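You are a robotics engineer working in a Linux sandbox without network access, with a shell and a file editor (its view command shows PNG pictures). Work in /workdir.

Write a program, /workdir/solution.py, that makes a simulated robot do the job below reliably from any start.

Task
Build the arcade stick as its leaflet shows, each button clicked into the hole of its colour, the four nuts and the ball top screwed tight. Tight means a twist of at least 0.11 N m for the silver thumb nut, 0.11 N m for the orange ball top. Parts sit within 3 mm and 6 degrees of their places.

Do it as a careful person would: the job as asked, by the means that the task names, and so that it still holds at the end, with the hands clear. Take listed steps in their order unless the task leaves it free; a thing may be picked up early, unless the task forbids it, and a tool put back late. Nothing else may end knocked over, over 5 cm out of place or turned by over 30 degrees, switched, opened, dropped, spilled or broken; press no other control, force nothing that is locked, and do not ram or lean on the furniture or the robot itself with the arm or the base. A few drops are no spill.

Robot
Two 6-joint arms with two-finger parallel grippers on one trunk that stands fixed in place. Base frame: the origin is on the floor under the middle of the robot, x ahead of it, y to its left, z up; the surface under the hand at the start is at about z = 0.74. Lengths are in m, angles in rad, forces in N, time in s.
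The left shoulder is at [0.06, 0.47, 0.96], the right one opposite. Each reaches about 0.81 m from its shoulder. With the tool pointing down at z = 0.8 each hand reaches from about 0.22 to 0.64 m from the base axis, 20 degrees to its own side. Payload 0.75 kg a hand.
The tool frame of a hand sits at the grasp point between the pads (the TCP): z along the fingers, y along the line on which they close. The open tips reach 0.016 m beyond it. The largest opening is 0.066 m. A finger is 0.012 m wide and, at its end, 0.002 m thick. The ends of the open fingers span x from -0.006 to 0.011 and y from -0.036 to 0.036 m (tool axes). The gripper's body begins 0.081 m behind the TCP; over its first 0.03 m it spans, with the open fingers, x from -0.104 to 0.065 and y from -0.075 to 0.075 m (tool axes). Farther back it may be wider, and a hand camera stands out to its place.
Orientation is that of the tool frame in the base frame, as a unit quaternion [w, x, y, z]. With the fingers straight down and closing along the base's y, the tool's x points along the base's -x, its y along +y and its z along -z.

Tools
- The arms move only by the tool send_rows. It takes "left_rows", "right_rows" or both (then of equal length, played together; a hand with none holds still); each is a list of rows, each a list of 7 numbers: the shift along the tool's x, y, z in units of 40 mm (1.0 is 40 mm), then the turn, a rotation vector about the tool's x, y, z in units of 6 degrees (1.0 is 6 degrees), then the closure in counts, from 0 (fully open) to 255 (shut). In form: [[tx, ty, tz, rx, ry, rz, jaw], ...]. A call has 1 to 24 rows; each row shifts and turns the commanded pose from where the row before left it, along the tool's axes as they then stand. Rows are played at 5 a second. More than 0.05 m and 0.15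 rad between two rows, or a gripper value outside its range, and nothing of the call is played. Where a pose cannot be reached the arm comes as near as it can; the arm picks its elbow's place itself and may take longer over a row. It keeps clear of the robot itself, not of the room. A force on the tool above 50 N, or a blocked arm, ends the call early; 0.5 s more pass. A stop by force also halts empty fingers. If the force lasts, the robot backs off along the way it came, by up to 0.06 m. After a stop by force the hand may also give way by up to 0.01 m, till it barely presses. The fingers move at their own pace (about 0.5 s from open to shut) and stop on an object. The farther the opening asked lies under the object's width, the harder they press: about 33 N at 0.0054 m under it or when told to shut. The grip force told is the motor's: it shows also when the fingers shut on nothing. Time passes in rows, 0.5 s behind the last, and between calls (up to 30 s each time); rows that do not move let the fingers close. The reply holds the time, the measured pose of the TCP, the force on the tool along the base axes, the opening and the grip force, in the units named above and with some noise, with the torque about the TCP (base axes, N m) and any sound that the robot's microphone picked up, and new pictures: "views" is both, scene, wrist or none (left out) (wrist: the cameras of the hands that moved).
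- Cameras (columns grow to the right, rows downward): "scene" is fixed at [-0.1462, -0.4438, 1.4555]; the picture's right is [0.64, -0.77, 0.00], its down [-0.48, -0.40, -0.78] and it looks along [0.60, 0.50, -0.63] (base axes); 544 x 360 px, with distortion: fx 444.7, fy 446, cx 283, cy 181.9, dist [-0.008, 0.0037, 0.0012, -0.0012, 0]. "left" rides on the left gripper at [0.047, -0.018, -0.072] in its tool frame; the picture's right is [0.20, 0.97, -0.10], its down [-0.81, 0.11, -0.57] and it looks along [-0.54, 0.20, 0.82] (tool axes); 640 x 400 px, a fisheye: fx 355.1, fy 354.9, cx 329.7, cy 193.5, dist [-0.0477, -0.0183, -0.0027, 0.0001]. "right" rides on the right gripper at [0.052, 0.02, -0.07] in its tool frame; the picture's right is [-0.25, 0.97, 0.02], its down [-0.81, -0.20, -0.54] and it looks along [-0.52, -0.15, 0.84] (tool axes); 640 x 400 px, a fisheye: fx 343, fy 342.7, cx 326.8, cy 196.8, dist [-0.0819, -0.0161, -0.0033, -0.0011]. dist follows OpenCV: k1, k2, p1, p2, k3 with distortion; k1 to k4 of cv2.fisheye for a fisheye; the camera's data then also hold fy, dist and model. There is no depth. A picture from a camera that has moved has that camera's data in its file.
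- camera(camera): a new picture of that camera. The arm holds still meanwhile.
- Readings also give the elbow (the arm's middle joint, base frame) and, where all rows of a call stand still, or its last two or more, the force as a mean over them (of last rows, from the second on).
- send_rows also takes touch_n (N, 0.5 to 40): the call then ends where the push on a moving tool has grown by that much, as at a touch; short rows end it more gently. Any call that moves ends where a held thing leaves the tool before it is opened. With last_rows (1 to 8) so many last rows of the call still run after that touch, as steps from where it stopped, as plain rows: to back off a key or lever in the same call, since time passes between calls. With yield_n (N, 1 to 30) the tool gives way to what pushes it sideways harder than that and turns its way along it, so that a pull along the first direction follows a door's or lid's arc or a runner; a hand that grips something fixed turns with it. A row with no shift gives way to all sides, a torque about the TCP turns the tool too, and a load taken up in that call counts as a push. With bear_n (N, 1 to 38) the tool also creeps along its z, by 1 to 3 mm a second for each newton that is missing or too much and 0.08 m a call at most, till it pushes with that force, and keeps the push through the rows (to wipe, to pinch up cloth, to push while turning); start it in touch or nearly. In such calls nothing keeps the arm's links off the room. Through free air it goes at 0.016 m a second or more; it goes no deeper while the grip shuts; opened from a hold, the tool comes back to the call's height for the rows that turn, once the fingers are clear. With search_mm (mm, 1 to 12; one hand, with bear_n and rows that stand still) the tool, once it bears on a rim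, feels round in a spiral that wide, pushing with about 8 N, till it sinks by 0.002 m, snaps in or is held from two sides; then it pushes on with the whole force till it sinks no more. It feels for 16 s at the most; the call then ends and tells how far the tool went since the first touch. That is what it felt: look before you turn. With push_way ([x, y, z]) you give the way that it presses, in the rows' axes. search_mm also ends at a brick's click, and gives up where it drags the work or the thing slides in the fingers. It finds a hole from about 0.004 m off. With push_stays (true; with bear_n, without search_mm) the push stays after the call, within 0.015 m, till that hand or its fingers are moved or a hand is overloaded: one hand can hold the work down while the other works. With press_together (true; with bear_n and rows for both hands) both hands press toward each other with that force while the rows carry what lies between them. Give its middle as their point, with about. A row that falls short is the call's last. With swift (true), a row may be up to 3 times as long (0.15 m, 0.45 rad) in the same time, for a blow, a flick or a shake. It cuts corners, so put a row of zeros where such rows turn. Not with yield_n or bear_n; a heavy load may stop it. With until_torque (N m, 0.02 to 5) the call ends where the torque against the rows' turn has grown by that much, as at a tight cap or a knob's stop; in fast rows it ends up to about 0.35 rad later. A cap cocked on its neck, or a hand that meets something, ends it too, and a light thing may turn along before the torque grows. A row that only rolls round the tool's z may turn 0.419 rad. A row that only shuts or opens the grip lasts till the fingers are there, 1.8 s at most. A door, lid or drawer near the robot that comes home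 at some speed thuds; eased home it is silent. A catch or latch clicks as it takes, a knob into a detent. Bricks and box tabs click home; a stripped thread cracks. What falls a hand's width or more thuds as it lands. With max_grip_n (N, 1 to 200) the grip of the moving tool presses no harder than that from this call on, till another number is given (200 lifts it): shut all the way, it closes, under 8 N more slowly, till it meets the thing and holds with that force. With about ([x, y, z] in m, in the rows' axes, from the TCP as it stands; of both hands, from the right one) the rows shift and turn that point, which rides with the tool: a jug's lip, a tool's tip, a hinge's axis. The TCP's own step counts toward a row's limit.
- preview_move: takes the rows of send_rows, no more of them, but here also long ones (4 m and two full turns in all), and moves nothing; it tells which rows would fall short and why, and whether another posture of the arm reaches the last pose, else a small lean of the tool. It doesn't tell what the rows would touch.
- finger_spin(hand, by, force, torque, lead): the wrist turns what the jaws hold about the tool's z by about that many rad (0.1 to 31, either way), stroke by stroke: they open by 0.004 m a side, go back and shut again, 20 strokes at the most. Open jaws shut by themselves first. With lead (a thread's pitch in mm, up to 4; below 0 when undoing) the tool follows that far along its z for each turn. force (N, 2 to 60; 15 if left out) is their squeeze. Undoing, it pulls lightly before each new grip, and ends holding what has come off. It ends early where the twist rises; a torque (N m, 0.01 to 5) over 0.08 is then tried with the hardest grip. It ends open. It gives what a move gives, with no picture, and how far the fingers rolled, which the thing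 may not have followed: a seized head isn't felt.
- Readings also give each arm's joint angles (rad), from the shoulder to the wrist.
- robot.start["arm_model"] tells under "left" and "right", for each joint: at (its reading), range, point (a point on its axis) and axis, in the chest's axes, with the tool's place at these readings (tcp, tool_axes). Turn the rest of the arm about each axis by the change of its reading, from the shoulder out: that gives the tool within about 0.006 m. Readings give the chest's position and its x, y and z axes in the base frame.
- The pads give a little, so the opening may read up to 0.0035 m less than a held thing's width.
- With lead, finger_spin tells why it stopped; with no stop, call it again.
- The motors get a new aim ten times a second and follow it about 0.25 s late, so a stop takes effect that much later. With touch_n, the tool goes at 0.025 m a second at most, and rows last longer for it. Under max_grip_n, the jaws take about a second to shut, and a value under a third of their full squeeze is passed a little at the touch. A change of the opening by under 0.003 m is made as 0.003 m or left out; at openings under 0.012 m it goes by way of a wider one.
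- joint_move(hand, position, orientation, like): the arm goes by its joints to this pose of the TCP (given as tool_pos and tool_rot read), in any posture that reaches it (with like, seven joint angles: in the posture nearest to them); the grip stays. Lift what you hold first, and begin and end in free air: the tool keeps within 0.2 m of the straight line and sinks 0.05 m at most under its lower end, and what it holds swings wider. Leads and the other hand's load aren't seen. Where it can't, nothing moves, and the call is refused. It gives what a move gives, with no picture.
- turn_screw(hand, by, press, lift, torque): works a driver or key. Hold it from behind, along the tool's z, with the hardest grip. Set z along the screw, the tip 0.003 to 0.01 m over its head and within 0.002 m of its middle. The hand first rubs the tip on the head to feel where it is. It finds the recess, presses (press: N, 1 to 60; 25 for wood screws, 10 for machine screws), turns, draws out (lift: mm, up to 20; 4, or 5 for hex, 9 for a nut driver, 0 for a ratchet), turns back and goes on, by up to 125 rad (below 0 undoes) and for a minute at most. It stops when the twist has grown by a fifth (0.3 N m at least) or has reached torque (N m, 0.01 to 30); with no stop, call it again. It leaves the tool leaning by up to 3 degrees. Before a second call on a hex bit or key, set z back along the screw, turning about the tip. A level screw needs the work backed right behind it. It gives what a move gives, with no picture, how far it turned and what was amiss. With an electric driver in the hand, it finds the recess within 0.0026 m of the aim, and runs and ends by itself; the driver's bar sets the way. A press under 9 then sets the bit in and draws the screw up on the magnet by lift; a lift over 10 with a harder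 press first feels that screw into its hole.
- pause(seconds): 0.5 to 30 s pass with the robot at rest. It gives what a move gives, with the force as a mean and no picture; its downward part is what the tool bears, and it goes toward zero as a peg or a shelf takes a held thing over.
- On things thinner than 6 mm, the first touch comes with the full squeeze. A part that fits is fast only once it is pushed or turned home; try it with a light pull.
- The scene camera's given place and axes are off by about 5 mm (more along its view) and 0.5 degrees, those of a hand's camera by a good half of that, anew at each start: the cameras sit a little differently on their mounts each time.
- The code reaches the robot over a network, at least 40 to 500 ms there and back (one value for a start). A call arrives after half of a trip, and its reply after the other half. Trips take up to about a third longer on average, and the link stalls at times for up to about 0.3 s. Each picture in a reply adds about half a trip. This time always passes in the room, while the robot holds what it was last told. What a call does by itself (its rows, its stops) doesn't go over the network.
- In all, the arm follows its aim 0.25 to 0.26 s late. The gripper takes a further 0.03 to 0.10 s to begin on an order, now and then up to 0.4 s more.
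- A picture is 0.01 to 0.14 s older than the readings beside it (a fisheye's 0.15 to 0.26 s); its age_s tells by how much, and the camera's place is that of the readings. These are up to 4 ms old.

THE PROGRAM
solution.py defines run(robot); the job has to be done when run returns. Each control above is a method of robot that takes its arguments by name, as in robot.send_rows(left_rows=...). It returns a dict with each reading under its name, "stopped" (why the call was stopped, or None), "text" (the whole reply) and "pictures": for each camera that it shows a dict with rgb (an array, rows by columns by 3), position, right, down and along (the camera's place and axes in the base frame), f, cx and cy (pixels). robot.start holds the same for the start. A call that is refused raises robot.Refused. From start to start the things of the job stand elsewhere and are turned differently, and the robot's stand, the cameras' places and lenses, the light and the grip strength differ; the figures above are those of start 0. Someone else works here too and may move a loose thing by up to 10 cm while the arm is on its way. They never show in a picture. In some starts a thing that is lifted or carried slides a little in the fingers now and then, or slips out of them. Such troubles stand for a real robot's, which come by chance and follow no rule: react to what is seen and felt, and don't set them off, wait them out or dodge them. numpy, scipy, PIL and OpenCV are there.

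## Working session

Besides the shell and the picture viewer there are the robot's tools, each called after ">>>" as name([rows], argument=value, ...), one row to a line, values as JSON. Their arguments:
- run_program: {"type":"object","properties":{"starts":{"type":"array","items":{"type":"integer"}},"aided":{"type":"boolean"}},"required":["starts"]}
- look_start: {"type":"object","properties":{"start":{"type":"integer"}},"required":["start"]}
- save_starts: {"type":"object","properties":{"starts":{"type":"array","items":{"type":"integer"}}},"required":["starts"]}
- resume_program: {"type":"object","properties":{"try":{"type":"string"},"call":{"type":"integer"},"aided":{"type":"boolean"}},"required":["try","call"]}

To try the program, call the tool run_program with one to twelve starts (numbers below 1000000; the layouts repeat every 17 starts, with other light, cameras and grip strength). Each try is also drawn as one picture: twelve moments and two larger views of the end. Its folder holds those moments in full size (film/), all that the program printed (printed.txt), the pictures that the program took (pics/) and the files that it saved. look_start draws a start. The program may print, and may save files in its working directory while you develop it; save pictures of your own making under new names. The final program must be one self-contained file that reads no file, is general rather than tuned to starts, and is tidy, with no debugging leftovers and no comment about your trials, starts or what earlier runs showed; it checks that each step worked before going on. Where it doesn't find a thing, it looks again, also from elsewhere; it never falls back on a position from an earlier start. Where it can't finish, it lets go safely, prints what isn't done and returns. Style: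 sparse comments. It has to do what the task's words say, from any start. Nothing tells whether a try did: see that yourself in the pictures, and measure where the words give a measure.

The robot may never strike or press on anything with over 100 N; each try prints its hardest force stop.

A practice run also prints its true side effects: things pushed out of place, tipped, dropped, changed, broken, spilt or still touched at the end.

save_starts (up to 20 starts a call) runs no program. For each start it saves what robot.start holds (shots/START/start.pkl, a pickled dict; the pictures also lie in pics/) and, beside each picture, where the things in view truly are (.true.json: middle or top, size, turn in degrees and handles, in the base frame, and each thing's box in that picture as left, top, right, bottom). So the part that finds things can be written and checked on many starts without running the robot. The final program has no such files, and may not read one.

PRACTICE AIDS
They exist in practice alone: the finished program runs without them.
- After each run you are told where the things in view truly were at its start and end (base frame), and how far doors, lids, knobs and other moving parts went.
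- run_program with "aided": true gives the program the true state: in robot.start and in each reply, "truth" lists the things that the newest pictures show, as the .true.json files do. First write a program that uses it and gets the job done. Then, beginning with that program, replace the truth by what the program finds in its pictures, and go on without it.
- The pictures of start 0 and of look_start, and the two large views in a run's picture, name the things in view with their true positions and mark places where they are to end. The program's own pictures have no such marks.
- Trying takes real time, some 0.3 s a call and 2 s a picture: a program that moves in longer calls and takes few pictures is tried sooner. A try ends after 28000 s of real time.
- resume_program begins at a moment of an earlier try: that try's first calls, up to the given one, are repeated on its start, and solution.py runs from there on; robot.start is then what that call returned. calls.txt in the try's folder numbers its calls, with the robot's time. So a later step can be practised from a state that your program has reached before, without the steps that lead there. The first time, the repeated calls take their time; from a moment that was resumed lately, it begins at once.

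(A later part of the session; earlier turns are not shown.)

```bash
cd /workdir && ls runs | tail -15 && cat dev/lg.sh && cat dev/sb.sh
```

```text
044_start171
044_start172
044_start173
045_start174
045_start175
045_start176
045_start177
045_start178
045_start179
045_start180
045_start181
045_start182
045_start183
045_start184
045_start185
#!/bin/bash
# lg.sh run from to [extra grep -v pattern]
f=$(ls -d /workdir/runs/${1/_/_start}*|head -1)/log.txt
awk -F@ -v a=${2:-0} -v b=${3:-99999} '$1+0>=a && $1+0<=b' $f | grep -v "CHECKP\|hardest press\|[se] stops so far\|swing\|${4:-zzzz}" | sed 's/  */ /g; s/\[ /[/g; s/ \]/]/g; s/\(\.[0-9][0-9]\)[0-9]*/\1/g' | cut -c1-${W:-170}
#!/bin/bash
# sb.sh run before after [from to]: context of each setback
f=$(ls -d /workdir/runs/${1/_/_start}*|head -1)/log.txt
awk -F@ -v a=${4:-0} -v b=${5:-99999} '$1+0>=a && $1+0<=b' $f | grep -v "CHECKP\|>> send_rows stopped\| rej \|review" | uniq | grep -B${2:-5} -A${3:-2} SETBACK | sed 's/np.float64//g; s/  */ /g; s/\[ /[/g; s/ \]/]/g; s/\(\.[0-9][0-9]\)[0-9]*/\1/g; s/\.0,/,/g' | cut -c1-${W:-120}
```

```bash
cd /workdir && wc -l src/*.py && cat src/j_hands.py
```

```text
    94 src/a_base.py
   119 src/b_shapes.py
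   155 src/c_view.py
   103 src/d_kin.py
   125 src/e_parts.py
    52 src/f_calib.py
   478 src/g_find.py
   190 src/h_arm.py
   193 src/i_plan.py
   212 src/j_hands.py
    86 src/k_strokes.py
   221 src/l_job.py
  2028 total


# Where each hand looks from: x, y, z, then yaw, lean and roll in degrees.
LOOKOUTS = {
    "left": ((.28, .4, .99, 0, -10, 0), (.44, .38, .98, 0, 0, 0), (.53, .22, .97, -10, 10, 0),
             (.43, .1, .96, -10, 0, 0), (.27, .12, .98, 0, -10, 0), (.45, .2, .95, 70, 0, 0),
             (.33, .3, .88, -20, 25, 0), (.35, .33, .96, -85, 5, 0), (.52, .2, .93, -80, 10, 15),
             (.5, .48, .94, -90, 0, 0)),
    "right": ((.28, -.32, .98, 0, -10, 0), (.44, -.33, .98, 0, 0, 0), (.53, -.2, .97, 0, 10, 0),
              (.42, -.06, .96, 10, 0, 0), (.27, -.05, .98, 0, -10, 0), (.4, -.12, .95, -70, 0, 0),
              (.33, -.22, .88, 25, 25, 0), (.33, -.27, .96, 85, 5, 0), (.52, -.06, .93, 80, 15, -15),
              (.53, -.3, .94, 90, 0, 0))}
DETOURS = np.array([(0, 0, 0, 0, 0, 0), (-.02, .04, -.015, 15, 0, 0), (-.01, -.04, -.015, -15, 8, 0)])


def lookout(x, y, z, yaw, lean, roll):
    pose = hand_pose((x, y, z), yaw * DEG, lean * DEG)
    return pose @ Pose(R=turn(-EX * roll * DEG))


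class Hands:
    """Looking, fetching and carrying with two arms, one at a time."""

    def __init__(self, robot):
        self.arms = [Arm(robot, side) for side in ("left", "right")]
        self.world, self.busy, self.tours, self.poor_views = World(), None, 0, []

    def rest(self, arm):
        return hand_pose(arm.shoulder + vec(0.28, 0, 0.01), 0)

    def tour(self, arm):
        """Pictures from all of an arm's lookouts, which lie a little elsewhere each time."""
        poses = [arm.drawn_in(lookout(*(spot + DETOURS[self.tours % len(DETOURS)]))) for spot in LOOKOUTS[arm.side]]
        arm.jaw, views = WIDEST, []
        arm.jump(poses[0])
        for pose in poses:
            if arm.margins(pose).min() > -0.1:
                arm.move(pose, pose)
                views.append(arm.look())
        arm.move(self.rest(arm))
        return views

    def survey(self):
        self.arms[0].jump(self.rest(self.arms[0]))
        views = []
        for arm in self.arms[::-1]:
            own = self.tour(arm)
            arm.find_mount(own)
            for view in own:
                arm.settle(view)
                view.mask_fingers()
            balance(arm, own)
            views += own
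        self.tours += 1
        if not self.world.take_stock(views):
            raise Trouble("the case or the panel was not found")
        log('survey', len(self.world.things), self.world.scale, [arm.offsets / DEG for arm in self.arms])  # DEV

    def look_around(self, kind, seats):
        self.engage(None)
        self.world.review([view for arm in self.arms for view in self.tour(arm)], kind, seats)
        self.tours += 1
        log('looked around', [(t.kind, (t.pose.p / MM).round().tolist(), round(t.pose.tilt / DEG)) for t in self.world.of_kind(kind) if t.seat is None], len(self.world.things))  # DEV

    def engage(self, arm):
        """Sends the other arm to its rest."""
        if self.busy not in (None, arm):
            self.travel(self.busy, self.rest(self.busy))
        self.busy = arm

    def travel(self, arm, goal):
        """Goes to a pose over the things in between, as low as is safe."""
        self.engage(arm)
        room, goal = Room(self.world, arm.load), arm.drawn_in(goal)
        if arm.margins(goal).min() < -0.15:
            raise Trouble(f"the {arm.side} arm cannot bend that way")
        for rise in np.arange(0, 0.16, 0.012):
            height = max(arm.tool.p[2], goal.p[2]) + rise
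            over = [arm.drawn_in(pose + UP * (height - pose.p[2])) for pose in (arm.tool, goal)]
            if room.clear(arm, [arm.forward(q + arm.offsets) for q in arm.course(*over, 0.012)], 12 * MM):
                break
        if not arm.in_step:
            arm.move(over[0])
            arm.jump(over[0])
        stairs = [goal + UP * step for step in (0.024, 0.01) if goal.p[2] + step < height - 5 * MM]
        arm.move(*over, over[1], *stairs, goal)

    def look_at(self, arm, point, marks, like, distance):
        """Looks at a point from where many of the marks show, with the hand turned nearly like the given pose."""
        room, outlook, options = Room(self.world, arm.load), arm.outlook(), []
        yaws = np.r_[like.yaw + np.pi + vec(-80, -40, 0, 40, 80) * DEG, heading(point - arm.shoulder)]
        turns = [like.R] + [hand_pose(point, yaw, lean * DEG).R for yaw in yaws for lean in (-20, -5, 10, 25, 40)]
        for R, farther, aside in itertools.product(turns, (1, 1.25, 1.6), (-0.6, 0, 0.6)):
            pose = arm.gaze(R, point, distance * farther, aside)
            share = np.average(outlook.sample(pose.inv(marks)[None])[1][0], weights=(norm(marks - point) + 0.04) ** -2)
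            grazing = max(0.6 - unit(pose(arm.mount.p) - point)[2], 0)
            poor = sum(norm(pose(arm.mount.p) - eye) < 0.03 for eye in self.poor_views)
            effort = norm(turn_of(R @ like.R.T)) + 8 * norm(pose.p - like.p)
            options.append((0.3 / (share + 0.02) + 5 * grazing + poor + effort, pose))
        for _, pose in sorted(options, key=first):
            if np.isfinite(strain(arm, pose)) and room.clear(arm, [pose], 10 * MM):
                self.travel(arm, pose)
                return arm.look()
        raise Trouble(f"the {arm.side} hand has no free view")

    def view_work(self, arm, point, like=None):
        """Looks at a point of the work: closely with the hand nearly like a given pose, or else widely."""
        face, distance = self.world.face, 0.15 if like else 0.2
        like = like or arm.gaze(hand_pose(point, heading(point - arm.shoulder), 12 * DEG).R, point, distance)
        return self.look_at(arm, point, face.pose(face.shape.lines[::3, 0]), like, distance)

    def pick(self, arm, thing, grip):
        world, shape, arm.jaw = self.world, thing.shape, grip.opening
        world.misses.append(thing.pose @ grip.tool)
        view = self.look_at(arm, (thing.middle + thing.pose(grip.point)) / 2, np.vstack(thing.solids),
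                            thing.pose @ grip.tool, 0.12 + shape.height / 2 + shape.radius / 3)
        world.refind(view, thing)
        goal = thing.squared @ grip.tool
        sunk = world.floor_under(thing) - goal(finger_solids(0)[0])[:, 2].min()
        goal += UP * max(sunk, 0)
        self.travel(arm, goal + 7 * MM * UP)
        arm.reach(goal, (1.2 if thing.kind in SCREWED else 1.8) * MM)
        if (arm.tool.p - goal.p)[2] > 4 * MM:
            raise Astray(f"the fingers did not get down to the {thing.name}")
        if sunk > 0:
            arm.move(goal - MM * UP, pace=0.004, free=False, push=2)
        arm.grip(0, max_grip_n=200)
        log('gripped', thing.kind, arm.opening / MM, grip.width / MM, goal.inv(arm.tool.p) / MM)  # DEV
        if abs(arm.opening + 1.5 * MM - grip.width) > 4 * MM:
            raise Astray(f"the fingers missed the {thing.name}")
        hold = arm.tool.inv @ thing.pose
        hold = hold.turned(turn_onto(hold.axis, unit(hold.axis * (EX + UP))), hold(grip.point))
        for lift in (0.018, 0.03):
            arm.move(goal + lift * UP, pace=0.01, free=False)
            log('   rose', (arm.tool.p - goal.p) / MM)  # DEV
            if (arm.tool.p - goal.p)[2] > lift / 4:
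                break
        else:
            raise Astray(f"the {thing.name} did not come up")
        arm.load, arm.hold, arm.grasp, arm.origin = thing, hold - EY * hold(grip.point)[1], grip, thing.squared
        arm.move(goal + 0.035 * UP, pace=0.015)
        world.misses.pop()
        self.check_hold(arm, arm.look())

    def check_hold(self, arm, view):
        """Sees how the load sits in the fingers; a slip or a swivel is believed only where it fits clearly better."""
        thing = arm.load
        thing.pose = view.tool @ arm.hold
        frame = flat_pose(thing.pose(arm.grasp.point), heading(view.tool.R[:, 1]))

        def loose(axis, angles, swivel):
            poses = [thing.pose.turned(turn(axis * angle), frame.p) for angle in angles]
            slack = [0.5 * MM, 3 * MM, 3 * MM, swivel, swivel / 3, 0.05]
            return max((Fit([view], thing.shape, pose, slack, (16, 10, 6, 4, 2), frame) for pose in poses), key=merit)

        firm = Fit([view], thing.shape, thing.pose, [0.3 * MM, MM, 0.3 * MM, 0.002, 0.002, 0.02], (8, 5, 3, 2), frame)
        slid = loose(thing.pose.axis, (0, -0.5, 0.5) if thing.kind == "lever" else (0,), 0.03)
        fit = slid if slid.support > firm.support + 0.08 else firm
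        if fit.support < 0.45:
            swung = loose(view.tool.R[:, 1], np.linspace(-0.9, 0.9, 10), 0.1)
            log('   swung', swung.support, fit.support, turn_of(swung.pose.R @ thing.pose.R.T) / DEG)  # DEV
            fit = swung if swung.support > 0.6 else fit
        note('hold', view, thing, fit, firm.support, slid.support)  # DEV
        if fit.support > 0.45:
            thing.pose, arm.hold = fit.pose, view.tool.inv @ fit.pose

    def let_go(self, arm):
        if arm.load is not None:
            arm.load.pose, arm.load = arm.tool @ arm.hold, None
        opening = arm.jaw if arm.jaw > arm.opening - MM else min(arm.opening + 9 * MM, WIDEST)
        arm.move(arm.drawn_in(arm.tool + 0.03 * UP), pace=0.015, jaw=opening)

    def put_down(self, arm, pose):
        thing, points, goal = arm.load, np.vstack(arm.load.shape.solids), pose @ arm.hold.inv
        if not np.isfinite(strain(arm, goal) + Room(self.world, thing).crowding(goal, arm.opening, 0.01)):
            goal = pose @ arm.grasp.tool
        goal += UP * (pose(points)[:, 2].min() - (goal @ arm.hold)(points)[:, 2].min())
        goal += FLAT * (pose(thing.shape.middle) - (goal @ arm.hold)(thing.shape.middle))
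        self.travel(arm, goal + 0.012 * UP)
        arm.reach(goal + 4 * MM * UP, 2 * MM, 2)
        arm.move(goal - 0.5 * MM * UP, pace=0.004, free=False, push=1.5)
        self.let_go(arm)
        thing.pose = pose + (thing.middle - pose(thing.shape.middle)) * FLAT

    def relay(self, arm, spot):
        """Puts the load down on a spot of the mat, after a look whether that is still bare."""
        solid, goal = spot(arm.load.shape.solids[0]) * FLAT + UP * self.world.level, spot @ arm.grasp.tool
        marks = np.vstack([solid.mean(0) + (solid - solid.mean(0)) * share for share in (0.2, 0.5, 0.75, 1)])
        self.world.misses.append(goal)
        view = self.look_at(arm, marks.mean(0), marks, goal, 0.13 + arm.grasp.point[2])
        self.check_hold(arm, view)
        rgb, free = self.world.clear_view(view).sample(marks[None])
        log('   bare', likeness("mat", rgb)[free].sum() / (free.sum() + 1e-9), free.mean())  # DEV
        if likeness("mat", rgb)[free].sum() < 0.7 * free.sum() - 1:
            raise Astray(f"something lies where the {arm.load.name} was to be put down")
        self.put_down(arm, spot)
        self.world.misses.pop()

    def fetch(self, things, goal):
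        """Gets one of these parts into a hand that can bring it to the goal; gives the last leg of the way."""
        for _ in range(4):
            leg, thing = min(((plan_leg(self.world, self.arms, thing, goal), thing) for thing in things),
                             key=lambda plan: plan[0].cost)
            if not np.isfinite(leg.cost):
                raise Astray(f"there is no way to bring the {thing.name} to its place")
            log('LEG', thing.kind, leg.arm.side, round(leg.grip.lean / DEG), leg.final, leg.start.p / MM, leg.end.p / MM, leg.cost)  # DEV
            thing.pose, things = leg.start, [thing]
            self.pick(leg.arm, thing, leg.grip)
            if leg.final:
                return leg
            self.relay(leg.arm, leg.end)
        raise Trouble(f"the {things[0].name} did not get within reach")
```

```bash
cd /workdir && cat src/l_job.py && cat src/k_strokes.py
```

```text
PRESSES = (12, 24, 32, 39, 45)
# After each look, two tries to enter a part: how widely to rub, and how far ahead of the seen place (mm).
TRIES = vec(((1.5, 0), (2.5, 0)), ((2, -0.8), (2.5, 1)), ((3, -2), (3, 2))) * MM


class Step:
    """A part's place on the case, and the heights (mm) above it at which it meets its guide and is let go."""

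    def __init__(self, kind, place, level, entry, release):
        self.kind, self.place, self.entry, self.release = kind, vec(*place, level), entry * UP, release * UP
        self.thing, self.done = None, False

    @property
    def placed(self):
        return self.thing is not None and self.thing.seat is not None


def leaflet():
    """The steps stage by stage; within a stage the order is free."""
    top = RIM + PLATE
    buttons = [Step(colour, place, top - 20.3, 20.3, 11.2) for colour, place in HOLES]
    return [[Step("board", PINS, PIN_BED, 10, 0)], [Step("lever", SEAT, FLOOR, 10, 0)],
            [Step("panel", (0, 0), RIM, 13.5, 0)], [Step("nut", stud, top, 10.5, 4.5) for stud in STUDS[::-1]],
            buttons[:8], buttons[8:], [Step("sleeve", SEAT, FLOOR + COLLAR_TOP, 34.5, 20)],
            [Step("washer", SEAT, top, 27.5, 8)], [Step("ball", SEAT, FLOOR + SHOULDER, 10, 5)]]


class Job(Hands):
    def __init__(self, robot):
        super().__init__(robot)
        self.stages, self.astray = leaflet(), False

    def build(self):
        for attempt in range(3):
            try:
                if self.world.backdrop is None:
                    self.survey()
            except SETBACKS:
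                if attempt == 2:
                    raise
        for stage in self.stages:
            waiting, troubles, upset = [step for step in stage if not step.done], 0, None
            while waiting:
                try:
                    if upset is not None:
                        self.recover(upset.kind)
                    upset = None
                    checkpoint(self)  # DEV
                    self.mount(waiting[0])
                    waiting.pop(0).done = True
                except SETBACKS as trouble:
                    print(f"Setback: {trouble}")
                    setback(self, trouble)  # DEV
                    troubles, upset = troubles + 1, upset or waiting[0]
                    self.astray |= type(trouble) is not Trouble
                    if troubles > 9 + len(stage):
                        raise
                    if troubles % 3 == 0:
                        waiting.append(waiting.pop(0))

    def mount(self, step):
        for arm in self.arms:
            arm.check_step()
        if not step.placed:
            step.thing = self.bring(step)
        if step.kind in BUTTONS:
            self.click(step.thing)
        elif step.kind in SCREWED:
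            self.screw(step.thing)
        else:
            self.inspect(step.thing)

    def empty_hands(self):
        """Takes back what is still held to where it came from, and lifts the fingers clear."""
        arm = self.busy
        if arm is not None and arm.holding:
            arm.move(arm.drawn_in(arm.tool + 0.04 * UP), pace=0.015)
            self.put_down(arm, arm.origin)
        elif arm is not None:
            if arm.load is not None:
                arm.load.pose, arm.load, self.astray = arm.origin, None, True
            self.let_go(arm)

    def recover(self, kind):
        if self.busy is not None:
            self.poor_views.append(self.busy.last_view.pose.p)
        self.empty_hands()
        if self.astray:
            kinds = BUTTONS if kind in BUTTONS else (kind,)
            vacant = [step for step in sum(self.stages, []) if step.kind in kinds and not step.placed]
            self.look_around(kind, [Pose(step.place * self.world.size) for step in vacant])
            self.astray = False

    def retire(self):
        for _ in range(3):
            try:
                self.empty_hands()
                return self.engage(None)
            except SETBACKS as trouble:
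                print(f"Setback: {trouble}")

    def bring(self, step):
        """Puts a part of the step's kind on its seat, unless one has fallen there."""
        world, seat = self.world, Pose(step.place * self.world.size)
        things = [thing for thing in world.of_kind(step.kind) if thing.seat is None]
        if not things:
            raise Astray(f"no loose {step.kind} was found")
        for thing in things:
            off = (world.case.pose @ seat).inv @ thing.pose
            askew = wrap(off.yaw, 2 * np.pi / SYMMETRY.get(step.kind, 360))
            if norm(off.p[:2]) < 3 * MM and off.p[2] < (step.release[2] + 3) * MM and max(off.tilt, abs(askew)) < 0.1:
                thing.seat = flat_pose(seat.p, off.yaw - askew)
                return thing
        in_the_way = [thing for thing in things if norm((thing.middle - world.case.pose(seat.p))[:2]) < 0.03]
        leg = self.fetch(in_the_way or things, world.case.pose @ seat + step.release * world.size)
        thing, seat = leg.arm.load, Pose(seat.p, world.case.pose.R.T @ leg.end.R)
        leg.arm.fitted = thing
        self.lower(leg.arm, seat, step.entry * world.size, step.release * world.size)
        self.let_go(leg.arm)
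        thing.seat, thing.pose, thing.just_placed, thing.twists = seat, world.case.pose @ seat, True, ()
        return thing

    def lower(self, arm, seat, entry, release):
        """Lines the load up over its seat by sight and lowers it past the height at which it meets its guide."""
        world, thing, deep = self.world, arm.load, (release - entry)[2] + 3 * MM
        # The sleeve and the washer have to pass the shaft's threaded tip before they meet their guide.
        rises = {"sleeve": vec(14, 4), "washer": vec(17, 5)}.get(thing.kind, vec(4)) * MM

        def mouth():
            place = world.case.pose @ seat + entry
            return arm.leant_in(place @ arm.hold.inv, place.p)

        def height():
            off = arm.tool(FINGERTIP) - mouth()(FINGERTIP)
            log('  at', off / MM, round((mouth() @ arm.hold).tilt / DEG))  # DEV
            if norm(off[:2]) > 9 * MM:
                raise Trouble(f"the {thing.name} did not get over its place")
            return off[2]

        for tries in TRIES:
            if thing is world.panel:
                self.travel(arm, mouth() + 0.045 * UP)
                self.check_hold(arm, arm.look())
            else:
                view = self.view_work(arm, world.case.pose(seat.p), mouth())
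                self.check_hold(arm, view)
                world.follow_work(view, thing)
            self.travel(arm, mouth() + max(0.014, rises[0] + 4 * MM) * UP)
            for width, ahead in tries:
                goal = mouth() + ahead * unit(np.cross(mouth().R[:, 1], UP))
                for rise in rises:
                    arm.reach(goal + rise * UP, 1.2 * MM, 2)
                    height()  # DEV
                arm.move(goal - MM * UP, pace=0.004, free=False, push=1.5)
                if height() > -2.8 * MM:
                    arm.rub(goal, width)
                if height() < -MM:
                    arm.move(goal - entry + release, pace=0.004, free=False, push=2)
                    if height() > deep - 0.9 * MM:
                        arm.rub(goal, width)
                    if height() < deep:
                        return
                arm.move(goal + 8 * MM * UP, pace=0.01)
        raise Trouble(f"the {thing.name} did not go in")

    def click(self, thing):
        """Presses a button with the shut fingertips, harder and harder, until it is heard to snap in."""
        arm, goal = plan_press(self.world, self.arms, thing, self.busy)
        arm.jaw, arm.fitted = 4 * MM, thing
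        self.travel(arm, goal + 0.014 * UP)
        arm.reach(goal + 5 * MM * UP, 2 * MM, 2)
        for force in PRESSES:
            off = arm.tool(FINGERTIP) - goal(FINGERTIP)
            if not -9 * MM < off[2] < 12 * MM:
                break
            reply = arm.move(goal, pace=0.004, free=False, push=force)
            off = arm.tool(FINGERTIP) - goal(FINGERTIP)
            log('  pressed', force, off / MM, reply[arm.side + '_force'], round((np.pi - goal.tilt) / DEG))  # DEV
            if thing.clicked or max(norm(off[:2]), off[2]) > 5 * MM or norm(reply[arm.side + "_force"]) > 42:
                break
        arm.move(goal + (0.02 + max(off[2], 0)) * UP, pace=0.01)
        if not -9 * MM < off[2] < 5 * MM:
            thing.seat = None
            raise Astray(f"the {thing.name} is not in its hole")
        # A button that has twice borne the hardest press without a sound was home already.
        thing.presses += abs(off).max() < 5 * MM
        if not thing.clicked and thing.presses < 2:
            raise Trouble(f"the {thing.name} did not click")

    def screw(self, thing):
        world, strokes = self.world, Strokes(self.world, self.arms, thing)
        arm, known, thing.just_placed = strokes.arm, thing.just_placed, False
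        arm.jaw = strokes.grip.opening
        if not known:
            world.follow_work(self.view_work(arm, thing.pose.p, strokes.midway))
        self.travel(arm, strokes.start + 8 * MM * UP)
        arm.reach(strokes.start, 1.5 * MM)
        strokes.run_down()
        print(f"The {thing.name} is tight at {strokes.tighten():.2f} N m.")
        self.let_go(arm)
        world.follow_work(self.view_work(arm, thing.pose.p, arm.tool))

    def inspect(self, thing):
        arm = min(self.arms, key=lambda arm: norm(arm.shoulder - thing.middle) + 0.08 * (arm is not self.busy))
        arm.jaw = WIDEST
        if not self.world.seated(self.view_work(arm, thing.middle), thing):
            thing.seat = None
            raise Astray(f"the {thing.name} does not sit in its place")


def run(robot):
    job = Job(robot)
    try:
        job.build()
    except SETBACKS as trouble:
        print(f"Giving up: {trouble}")
    job.retire()
    undone = [step.kind for step in sum(job.stages, []) if not step.done]
    print("Not done: " + ", ".join(undone) if undone else "The arcade stick is assembled.")


# For each threaded part: its pitch, its free turns, and the squeeze (N) for running it down and for tightening it.
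THREADS = {"nut": (0.8 * MM, 5.1, 11, 200), "ball": (1.0 * MM, 4.9, 10, 19)}
RESISTING, TIGHT_ENOUGH, TIGHT, FULL_SQUEEZE = 0.1, 0.14, 0.22, 30


class Strokes:
    """Turns a threaded part clockwise between the fingertips, with a new grip whenever the wrist is at its end."""

    def __init__(self, world, arms, thing):
        self.world, self.thing, self.home = world, thing, thing.pose.p
        self.arm, self.grip, self.yaw, self.sweep = plan_strokes(world, arms, thing)
        self.pitch, turns, self.light, self.firm = THREADS[thing.kind]
        self.ahead, self.angle, self.held = thing.just_placed * turns * 2 * np.pi, 0.0, None
        log('STROKES', self.arm.side, self.grip.lean / DEG, self.sweep); self.total = 0  # DEV

    def frame(self, angle):
        rise = self.pitch * max(self.ahead - angle, 0) / (2 * np.pi)
        return flat_pose(self.world.case.pose(self.thing.seat.p) + rise * UP, self.yaw - angle)

    @property
    def start(self):
        return self.frame(0) @ self.grip.tool

    @property
    def midway(self):
        return self.frame(self.sweep / 2) @ self.grip.tool

    def follow(self):
        """The case creeps on the mat, but the part is always midway between the pads."""
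        across, pad = self.arm.tool.R[:, 1] * FLAT, self.arm.tool(self.grip.pad)
        self.world.put_work(self.world.face.pose + across * (across @ (pad - self.thing.pose.p)))

    def swing(self, end, tool, row, drift=0 * UP, **options):
        angles, self.angle = np.linspace(self.angle, end, int(abs(end - self.angle) / row) + 2)[1:], end
        poses = [self.frame(angle) @ tool + drift * angle / self.sweep for angle in angles]
        return self.arm.move(*poses, pace=1, swift=True, **options)

    def take(self, squeeze):
        arm, thing = self.arm, self.thing
        if self.angle:
            self.follow()
            self.ahead -= self.angle
            self.total += self.angle  # DEV
            self.swing(0, self.grip.tool, 0.3 if self.grip.lean else 0.42, jaw=self.grip.opening)
            log('  back', self.start.inv(arm.tool.p) / MM)  # DEV
            if norm(arm.tool.p - self.start.p) > 3.5 * MM:
                arm.reach(self.start, 2.5 * MM, 2)
        arm.grip(0, max_grip_n=squeeze)
        if abs(arm.opening + MM - self.grip.width) > 4 * MM:
            thing.seat = None
            raise Astray(f"the {thing.name} is not on its thread")
        self.follow()
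        self.held = self.frame(0).inv @ arm.tool

    def turn_by(self, angle):
        """Turns the part on, drawing the case a little toward where it stood; gives the twist at the wrist."""
        drift = 0.15 * (self.home - self.thing.pose.p) * FLAT
        reply = self.swing(min(self.angle + angle, self.sweep), self.held, 0.2 if self.grip.lean else 0.42, drift,
                           free=False)
        log('  swing', self.total, self.angle, (self.frame(self.angle) @ self.held).inv(self.arm.tool.p) / MM, reply[self.arm.side + '_finger_force'], reply[self.arm.side + '_moment'][2], (self.thing.pose.p - self.home)[:2] / MM, self.arm.opening / MM)  # DEV
        return reply[self.arm.side + "_moment"][2]

    def run_down(self):
        """The light grip slips if the part seats early; meanwhile the wrist's own drag shows."""
        while self.ahead - self.angle > 0.3:
            self.take(self.light)
            self.arm.drags.append(self.turn_by(self.ahead))

    def tighten(self):
        """Turns on in short steps, since a twist fades once the hand rests; pads that keep slipping lower the aim."""
        thing, drag, twist = self.thing, np.median(self.arm.drags), 0.0
        for _ in range(round(12 * np.pi / self.sweep)):
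            self.take(self.firm)
            while self.angle < self.sweep - 0.04:
                twist = self.turn_by(0.07 if twist > RESISTING else 0.3) - drag
                if twist < RESISTING:
                    continue
                thing.twists += (twist,)
                if min(twist, sum(thing.twists[-3:]) / 3) > max(TIGHT - 0.005 * len(thing.twists), TIGHT_ENOUGH):
                    return twist
                if twist < TIGHT and self.firm < FULL_SQUEEZE:
                    self.firm *= 1.2
                    self.arm.grip(0, max_grip_n=self.firm)
        raise Trouble(f"the {thing.name} did not get tight")
```

```bash
cd /workdir && grep -n "SETBACK" runs/045_start183/log.txt | cut -c1-150; W=140 dev/sb.sh 045_183 6 2 | head -120
```

```text
37:95@204 SETBACK the fingers missed the panel
45:147@308 SETBACK the fingers missed the panel
53:198@406 SETBACK the fingers missed the panel
61:249@506 SETBACK the fingers missed the panel
69:300@609 SETBACK the fingers missed the panel
79:357@719 SETBACK the left arm: stopped in row 3 (left hand): the held thing left the tool; the commanded pose is now the measured one
88:416@830 SETBACK the left arm: stopped in row 3 (left hand): the held thing left the tool; the commanded pose is now the measured one
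94:430@857 SETBACK the left arm: stopped in row 3 (left hand): the held thing left the tool; the commanded pose is now the measured one
80@175 at [0.36 -0.18 -9.55] 0
83@179 #11 work case 0.84/0.33 [0.23 0.26 -0.63] [-0. 0.1 0.2]
83@179 #12 inspect lever 0.81/1.00 [1.9 1.34 -2.37] [0.6 -1.4 0.]
83@179 LEG panel left 32 True [575.73 240.23 759.1] [540.77 -9.06 787.04] 5.74
89@194 #13 refind panel 0.94/0.79 [0.66 -0.19 0.22] [0.1 -0. -0.1] 0.93
95@204 gripped panel 0.0 44.89 [-3.68 1.32 -8.38]
95@204 SETBACK the fingers missed the panel
142@290 looked around [('panel', [590, 230, 759.0], 0)] 20
142@290 LEG panel left -36 True [589.79 229.81 759.33] [540.82 -9.15 787.52] 6.37
144@303 #14 refind panel 0.87/0.76 [0.01 0.16 -0.05] [-0. -0.1 0.] 0.87
147@308 gripped panel 12.2 8.82 [0.63 -2.47 -0.19]
147@308 SETBACK the fingers missed the panel
193@391 looked around [('panel', [591, 231, 759.0], 0)] 20
193@391 LEG panel left -36 True [591.08 230.96 759.22] [540.59 -9. 786.95] 8.37
195@401 #15 refind panel 0.86/0.73 [0.48 -0.11 -0.33] [0. 0. 0.1] 0.85
198@406 gripped panel 12.4 8.82 [1.43 -1.65 0.03]
198@406 SETBACK the fingers missed the panel
244@489 looked around [('panel', [592, 231, 759.0], 0)] 20
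244@489 LEG panel left -36 True [592.05 230.91 759.08] [540.91 -9.31 787.35] 10.40
246@500 #16 refind panel 0.86/0.63 [0.31 0.11 0.26] [-0.1 -0.1 0.1] 0.86
249@506 gripped panel 12.1 8.82 [0.76 -0.49 -0.26]
249@506 SETBACK the fingers missed the panel
295@589 looked around [('panel', [592, 232, 759.0], 0)] 20
295@589 LEG panel left -36 True [592.16 231.62 759.3] [540.75 -9.07 787.62] 12.38
297@604 #17 refind panel 0.88/0.82 [0.18 0.21 -0.01] [0. -0.1 0.] 0.87
300@609 gripped panel 11.9 8.82 [-0.03 -1.37 -1.87]
300@609 SETBACK the fingers missed the panel
346@693 looked around [('panel', [593, 234, 760.0], 0)] 20
346@693 LEG panel left 52 True [592.64 233.56 759.59] [540.75 -9.01 787.54] 12.62
349@706 #18 refind panel 0.91/0.89 [0.87 0.19 -0.32] [0. 0. -0.] 0.91
355@715 gripped panel 41.6 41.56 [-4.34 2.16 -0.92]
356@717 rose [-4.08 1.22 8.46]
357@719 SETBACK the left arm: stopped in row 3 (left hand): the held thing left the tool; the commanded pose is now the measured one
406@805 looked around [('panel', [581, 238, 759.0], 0)] 20
406@805 LEG panel left 32 True [580.69 237.96 759.17] [540.99 -9.16 787.31] 7.67
409@818 #19 refind panel 0.96/0.87 [0.39 -0.16 0.08] [0.1 -0. -0.] 0.95
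415@829 gripped panel 46.4 44.89 [-0.25 1.34 -2.82]
416@830 SETBACK the left arm: stopped in row 3 (left hand): the held thing left the tool; the commanded pose is now the measured one
417@832 LEG panel left -46 True [581.08 237.8 759.24] [540.99 -9.16 787.31] 9.57
423@847 #20 refind panel 0.93/0.78 [-0.66 0.2 0.04] [-0. -0.1 -0.6] 0.93
429@856 gripped panel 9.5 8.82 [3.76 -1.7 -1.92]
430@857 SETBACK the left arm: stopped in row 3 (left hand): the held thing left the tool; the commanded pose is now the measured one
431@859 LEG panel left 32 True [580.42 238. 759.28] [540.99 -9.16 787.31] 9.78
437@874 #21 refind panel 0.94/0.76 [1.89 -1.07 -0.43] [0.1 -0. -0.5] 0.93
```

```bash
cd /workdir && cat src/i_plan.py
```

```text
LEANS = np.array([0, 8, 16, 24, 32, 40, 46, 52, 58, 64, -12, -24, -36, -46, -56]) * DEG
CROSS_LEANS = vec(-88, -70, 76, 88) * DEG
RELAY_COST, STROKE_STEP = 2.5, 6 * DEG
CASE_PIECES = ([box((a[0], 0.97 * b[0]), (a[1], 0.97 * b[1]), (RIM,)) for a, b in sides((-125, 125), (-80, 80), 0)]
               + [ring(3, STUD_TOP, stud, 6) for stud in STUDS] + [box((-125, 125), (-80, 80), (FLOOR,))])


class Grip:
    """A way to hold a part: where the pads meet it (mm), how wide it is there and how the hand stands to it."""

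    def __init__(self, size, point, width, yaw, lean, pad, spare=7, cost=0.0, final=True):
        self.point, self.width, self.lean, self.cost, self.final = vec(*point) * size, width * size, lean, cost, final
        self.opening = min(self.width + 2 * spare * MM, WIDEST)
        self.pad = vec(pad[0], 0, pad[1]) * MM
        self.tool = hand_pose(self.point, yaw, lean) @ Pose(-self.pad)


def hole_grips(size):
    """Grips on the panel with each finger in a hole; the nearer to its middle, the better."""
    holes = [vec(*place, PLATE / 2) for _, place in HOLES[:6]]
    pairs = [((a + b) / 2, a - b) for a, b in itertools.permutations(holes, 2)]
    return [Grip(size, middle, norm(span) - 28.5, heading(span) + np.pi / 2, lean, (3, 10), cost=norm(middle) / 15)
            for middle, span in pairs for lean in LEANS if norm(span) < 78 and norm(middle) < 25]


def grips_of(kind, size, toppled=False, turning=False):
    if kind == "panel":
        return hole_grips(size)
    if kind == "board":
        return ([Grip(size, (0, 0, 8 + 2.5 * abs(np.sin(lean))), 30, yaw, lean, (3, 13.5))
                 for yaw in (0, np.pi) for lean in LEANS]
                + [Grip(size, (0, y, 8), 44, np.pi / 2, lean, (3, 13.5), 5, 0.7, False)
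                   for y in (-11.5, 11.5) for lean in LEANS])
    if kind == "lever":
        return ([Grip(size, (0, 0, 23), 52, 0, lean, (3, 12)) for lean in LEANS]
                + [Grip(size, (0, 0, 20), 52, 0, lean, (3, 12), final=False) for lean in CROSS_LEANS if toppled]
                + [Grip(size, (0, 0, 62), 9, yaw * DEG, lean, (2, 8), 10, 2)
                   for yaw in range(0, 90, 15) for lean in LEANS])
    height, width, pad = {"nut": (10, 19, (3, 11.5)), "ball": (17, 34.2, (2, 9)), "sleeve": (24, 13, (3, 12.5)),
                          "washer": (1, 36, (3, 13)), "white": (21.2, 27, (3, 12))}.get(kind, (21.2, 33, (3, 12)))
    # Leaning far back, the camera sees a nut end-on and cannot tell how deep it sits in the fingers.
    grips = [Grip(size, (0, 0, height), width, 0, lean, pad, final=kind != "nut" or lean > -0.5) for lean in LEANS]
    if turning:
        grips[0] = Grip(size, (0, 0, height), width, 0, 0, (1.3, pad[1]))
    if toppled:
        grips += [Grip(size, (0, 0, height), width, 0, lean, pad, final=False) for lean in CROSS_LEANS]
    if toppled and kind != "sleeve":
        height, width = (8.5, width) if kind == "nut" else (10, width - 3.8)
        grips += [Grip(size, (0, 0, height), width, 0, lean * DEG, pad, final=False) for lean in range(108, 253, 9)]
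    return grips


@functools.lru_cache(64)
def hand_points(opening):
    """Points on the hand in the tool frame, each with the radius that it stands for."""
    solids = finger_solids(opening)
    shares = vec(0, 0.1, 0.2, 0.35, 0.5, 0.75, 1)[:, None, None]
    tips = np.vstack([np.vstack(solid[:4] + shares * (solid[4:] - solid[:4])) for solid in solids[:2]])
    rail, camera = box((-13, 13), np.linspace(-64, 64, 7), (-86,)), box((34, 52), (-16, 0, 16), (-81,))
    wrist = box((-24, 22), (-18, 18), (-115, -140, -165, -190, -210))
    body = np.vstack([rail, camera, wrist, box((-50, -72, -94), (-11, 11), (-114,))]) * MM
    fingers = np.vstack([tips, *solids[2:]])
    return np.vstack([fingers, body]), np.r_[np.zeros(len(fingers)), np.full(len(body), 18 * MM)]


class Room:
    """The things as upright prisms, for keeping the hand and its load clear of them."""

    def __init__(self, world, handled=None):
        self.world, prisms = world, []
        for thing in world.things:
            solids = [] if thing is handled else thing.solids
            if thing is world.case:
                solids = [thing.pose(solid * world.size) for solid in CASE_PIECES]
            normals = turn(UP * thing.squared.yaw)[:2] @ ring(1, 0, count=12).T
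            prisms += [(normals, (solid[:, :2] @ normals).max(0), solid[:, 2].max()) for solid in solids]
        self.normals, self.offsets, self.tops = (np.array(column) for column in zip(*prisms))

    def gaps(self, points, radii):
        near = ((points[0, :2] @ self.normals - self.offsets).max(1) < 0.25) & (self.tops > points[:, 2].min() - 0.03)
        beside = (self.normals[near].transpose(2, 0, 1) @ points[:, :2].T - self.offsets[near].T[..., None]).max(0)
        gaps = np.maximum(beside - radii, points[:, 2] - radii - self.tops[near, None]).min(0, initial=1)
        (behind, _, high), (ahead, _, over) = self.world.backdrop.inv(points).T, (points - PEDESTAL_EDGE).T
        leaflet, pedestal, bench = 0.2 * high - behind + 0.01, np.maximum(ahead - 0.2 * over, over), high + (radii == 0)
        return np.minimum(gaps, np.min([leaflet, pedestal, bench], axis=0) - radii)

    def crowding(self, tool, opening, above=-1.0):
        """A cost for how close things come to those parts of the hand that are so far above the fingertips."""
        points, radii = hand_points(opening)
        points = tool(points)
        gap = self.gaps(points, radii)[points[:, 2] > tool(FINGERTIP)[2] + above].min()
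        missed = sum((miss.R[:, 1] @ tool.R[:, 1]) ** 4 for miss in self.world.misses if norm(miss.p - tool.p) < 0.015)
        return np.inf if gap < 0 else 4 * np.exp(-gap / (3 * MM)) + 2 * missed

    def clear(self, arm, poses, margin):
        points, radii = hand_points(arm.jaw if arm.load is None else arm.opening)
        if arm.load is not None:
            corners = np.vstack(arm.load.shape.solids)
            spans = [np.linspace(along.min(), along.max(), 2 + int(np.ptp(along) / 0.02)) for along in corners.T]
            load = arm.hold(box(*spans))
            points, radii = np.vstack([points, load]), np.r_[radii, np.zeros(len(load))]
        return all(self.gaps(pose(points), radii).min() > margin for pose in poses)


def strain(arm, tools):
    """How awkward poses are for an arm; infinite where they are out of reach."""
    spare = LONGEST - np.maximum(arm.stretch(tools), arm.stretch(tools + 0.04 * UP))
    margins = arm.margins(tools)
    cost = ((np.pi - tools.tilt) ** 2 * 3 + np.exp(-spare.clip(0) / 0.012) + 0.1 * (np.pi - margins[..., 5])
            + np.exp(-margins.clip(0) / vec(0.03, 0.03, 0.03, 0.25, 0.25, 0.25)).sum(-1))
    return np.where((spare > 3 * MM) & (margins.min(-1) > 0), cost, np.inf)


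def ways(room, arms, kind, pose, grips):
    """For each arm and grip that can hold the part at this pose: the cost, and the pose turned to suit."""
    lying, middle = np.sin(pose.tilt) > 0.5, room.world.shapes[kind].middle
    count = 2 if lying else SYMMETRY.get(kind, 24)
    turns = pose.R @ np.array([turn(EY * flip) @ turn(UP * 2 * np.pi * k / count) for k in range(count)
                               for flip in ((0, np.pi) if lying and kind == "sleeve" else (0,))])
    places, found = pose(middle) - turns @ middle, {}
    for arm, grip in itertools.product(arms, grips):
        costs = strain(arm, Pose(places + turns @ grip.tool.p, turns @ grip.tool.R)) + grip.cost
        best = (np.inf, None)
        for k in np.argsort(costs):
            if costs[k] + 0.1 < best[0]:
                turned = Pose(places[k], turns[k])
                best = min(best, (costs[k] + room.crowding(turned @ grip.tool, grip.opening), turned), key=first)
        if best[1] is not None:
            found[arm, grip] = best
    return found


class Leg:
    """One arm takes a part from a start to an end with one grip; onward is the cost of the legs that follow."""

    def __init__(self, starts, ends, onward=0.0):
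        self.cost, self.final = np.inf, not onward
        for key, (cost, start) in starts.items():
            if key in ends and cost + ends[key][0] + onward < self.cost:
                (self.arm, self.grip), self.start, self.end = key, start, ends[key][1]
                self.cost = cost + ends[key][0] + onward


def plan_leg(world, arms, thing, goal):
    """The first leg of the cheapest way to the goal, which may lead over bare spots of the mat."""
    room, kind, detour = Room(world, thing), thing.kind, RELAY_COST * (2 if thing.kind == "ball" else 1)
    grips = grips_of(kind, world.size, thing.toppled)
    starts = ways(room, arms, kind, thing.squared, grips)
    ends = ways(room, arms, kind, goal, [grip for grip in grips if grip.final])
    best = Leg(starts, ends)
    if thing is world.panel or not starts or not ends:
        return best
    giver, taker = (min(found, key=lambda key: found[key][0]) for found in (starts, ends))
    if best.cost <= starts[giver][0] + ends[taker][0] + detour:
        return best
    spots = world.bare_spots(thing, [giver[0], taker[0]])
    stops = [ways(room, arms, kind, spot, grips) for spot, _ in spots]
    tolls = np.array([detour + cost for _, cost in spots])
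    onward = tolls + [Leg(stop, ends).cost for stop in stops]
    between = np.array([[Leg(stop, other).cost for other in stops] for stop in stops])
    for _ in range(min(len(stops), 2)):
        onward = np.minimum(onward, tolls + (between + onward).min(1))
    return min([best] + [Leg(starts, stop, rest) for stop, rest in zip(stops, onward)], key=lambda leg: leg.cost)


def plan_strokes(world, arms, thing):
    """The arm and grip that turn a part farthest at a stroke, the part's heading at its start, and its sweep."""
    room, place, options = Room(world, thing), world.case.pose(thing.seat.p), []
    yaws = -STROKE_STEP * np.arange(round(2 * np.pi / STROKE_STEP))
    turns = np.array([turn(UP * yaw) for yaw in yaws])
    for arm, grip in itertools.product(arms, grips_of(thing.kind, world.size, turning=True)):
        tools = Pose(place + turns @ grip.tool.p, turns @ grip.tool.R)
        joints = arm.inverse(tools)
        good = np.isfinite(strain(arm, tools)) & (arm.stretch(tools) < LONGEST - 8 * MM)
        good[good] = [room.crowding(Pose(p, R), grip.opening, 0.01) < 1 for p, R in zip(tools.p[good], tools.R[good])]
        linked = good & np.roll(good, -1) & (abs(np.roll(joints, -1, 0) - joints).max(1) < 3 * STROKE_STEP)
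        for run, in ndimage.find_objects(ndimage.label(np.tile(linked, 2))[0]):
            sweep = (run.stop - run.start) * STROKE_STEP
            options.append((1 / sweep + 0.6 * grip.lean ** 2, (arm, grip, -run.start * STROKE_STEP, sweep)))
    if not options:
        raise Trouble(f"no hand can turn the {thing.kind}")
    return min(options, key=first)[1]


def plan_press(world, arms, thing, handy):
    """The arm and pose that bear on a button most nearly upright; the wrist is stiff only in the arm's own plane."""
    room, top, options = Room(world, thing), thing.pose(2 * thing.shape.middle), []
    for arm, lean in itertools.product(arms, LEANS[LEANS >= 0]):
        pose = hand_pose(top, heading(top - arm.shoulder), lean) @ Pose(-FINGERTIP - EX * 5 * MM * np.sign(lean))
        options.append((strain(arm, pose) + room.crowding(pose, 0) + 0.7 * (arm is not handy), (arm, pose)))
    return min(options, key=first)[1]
```

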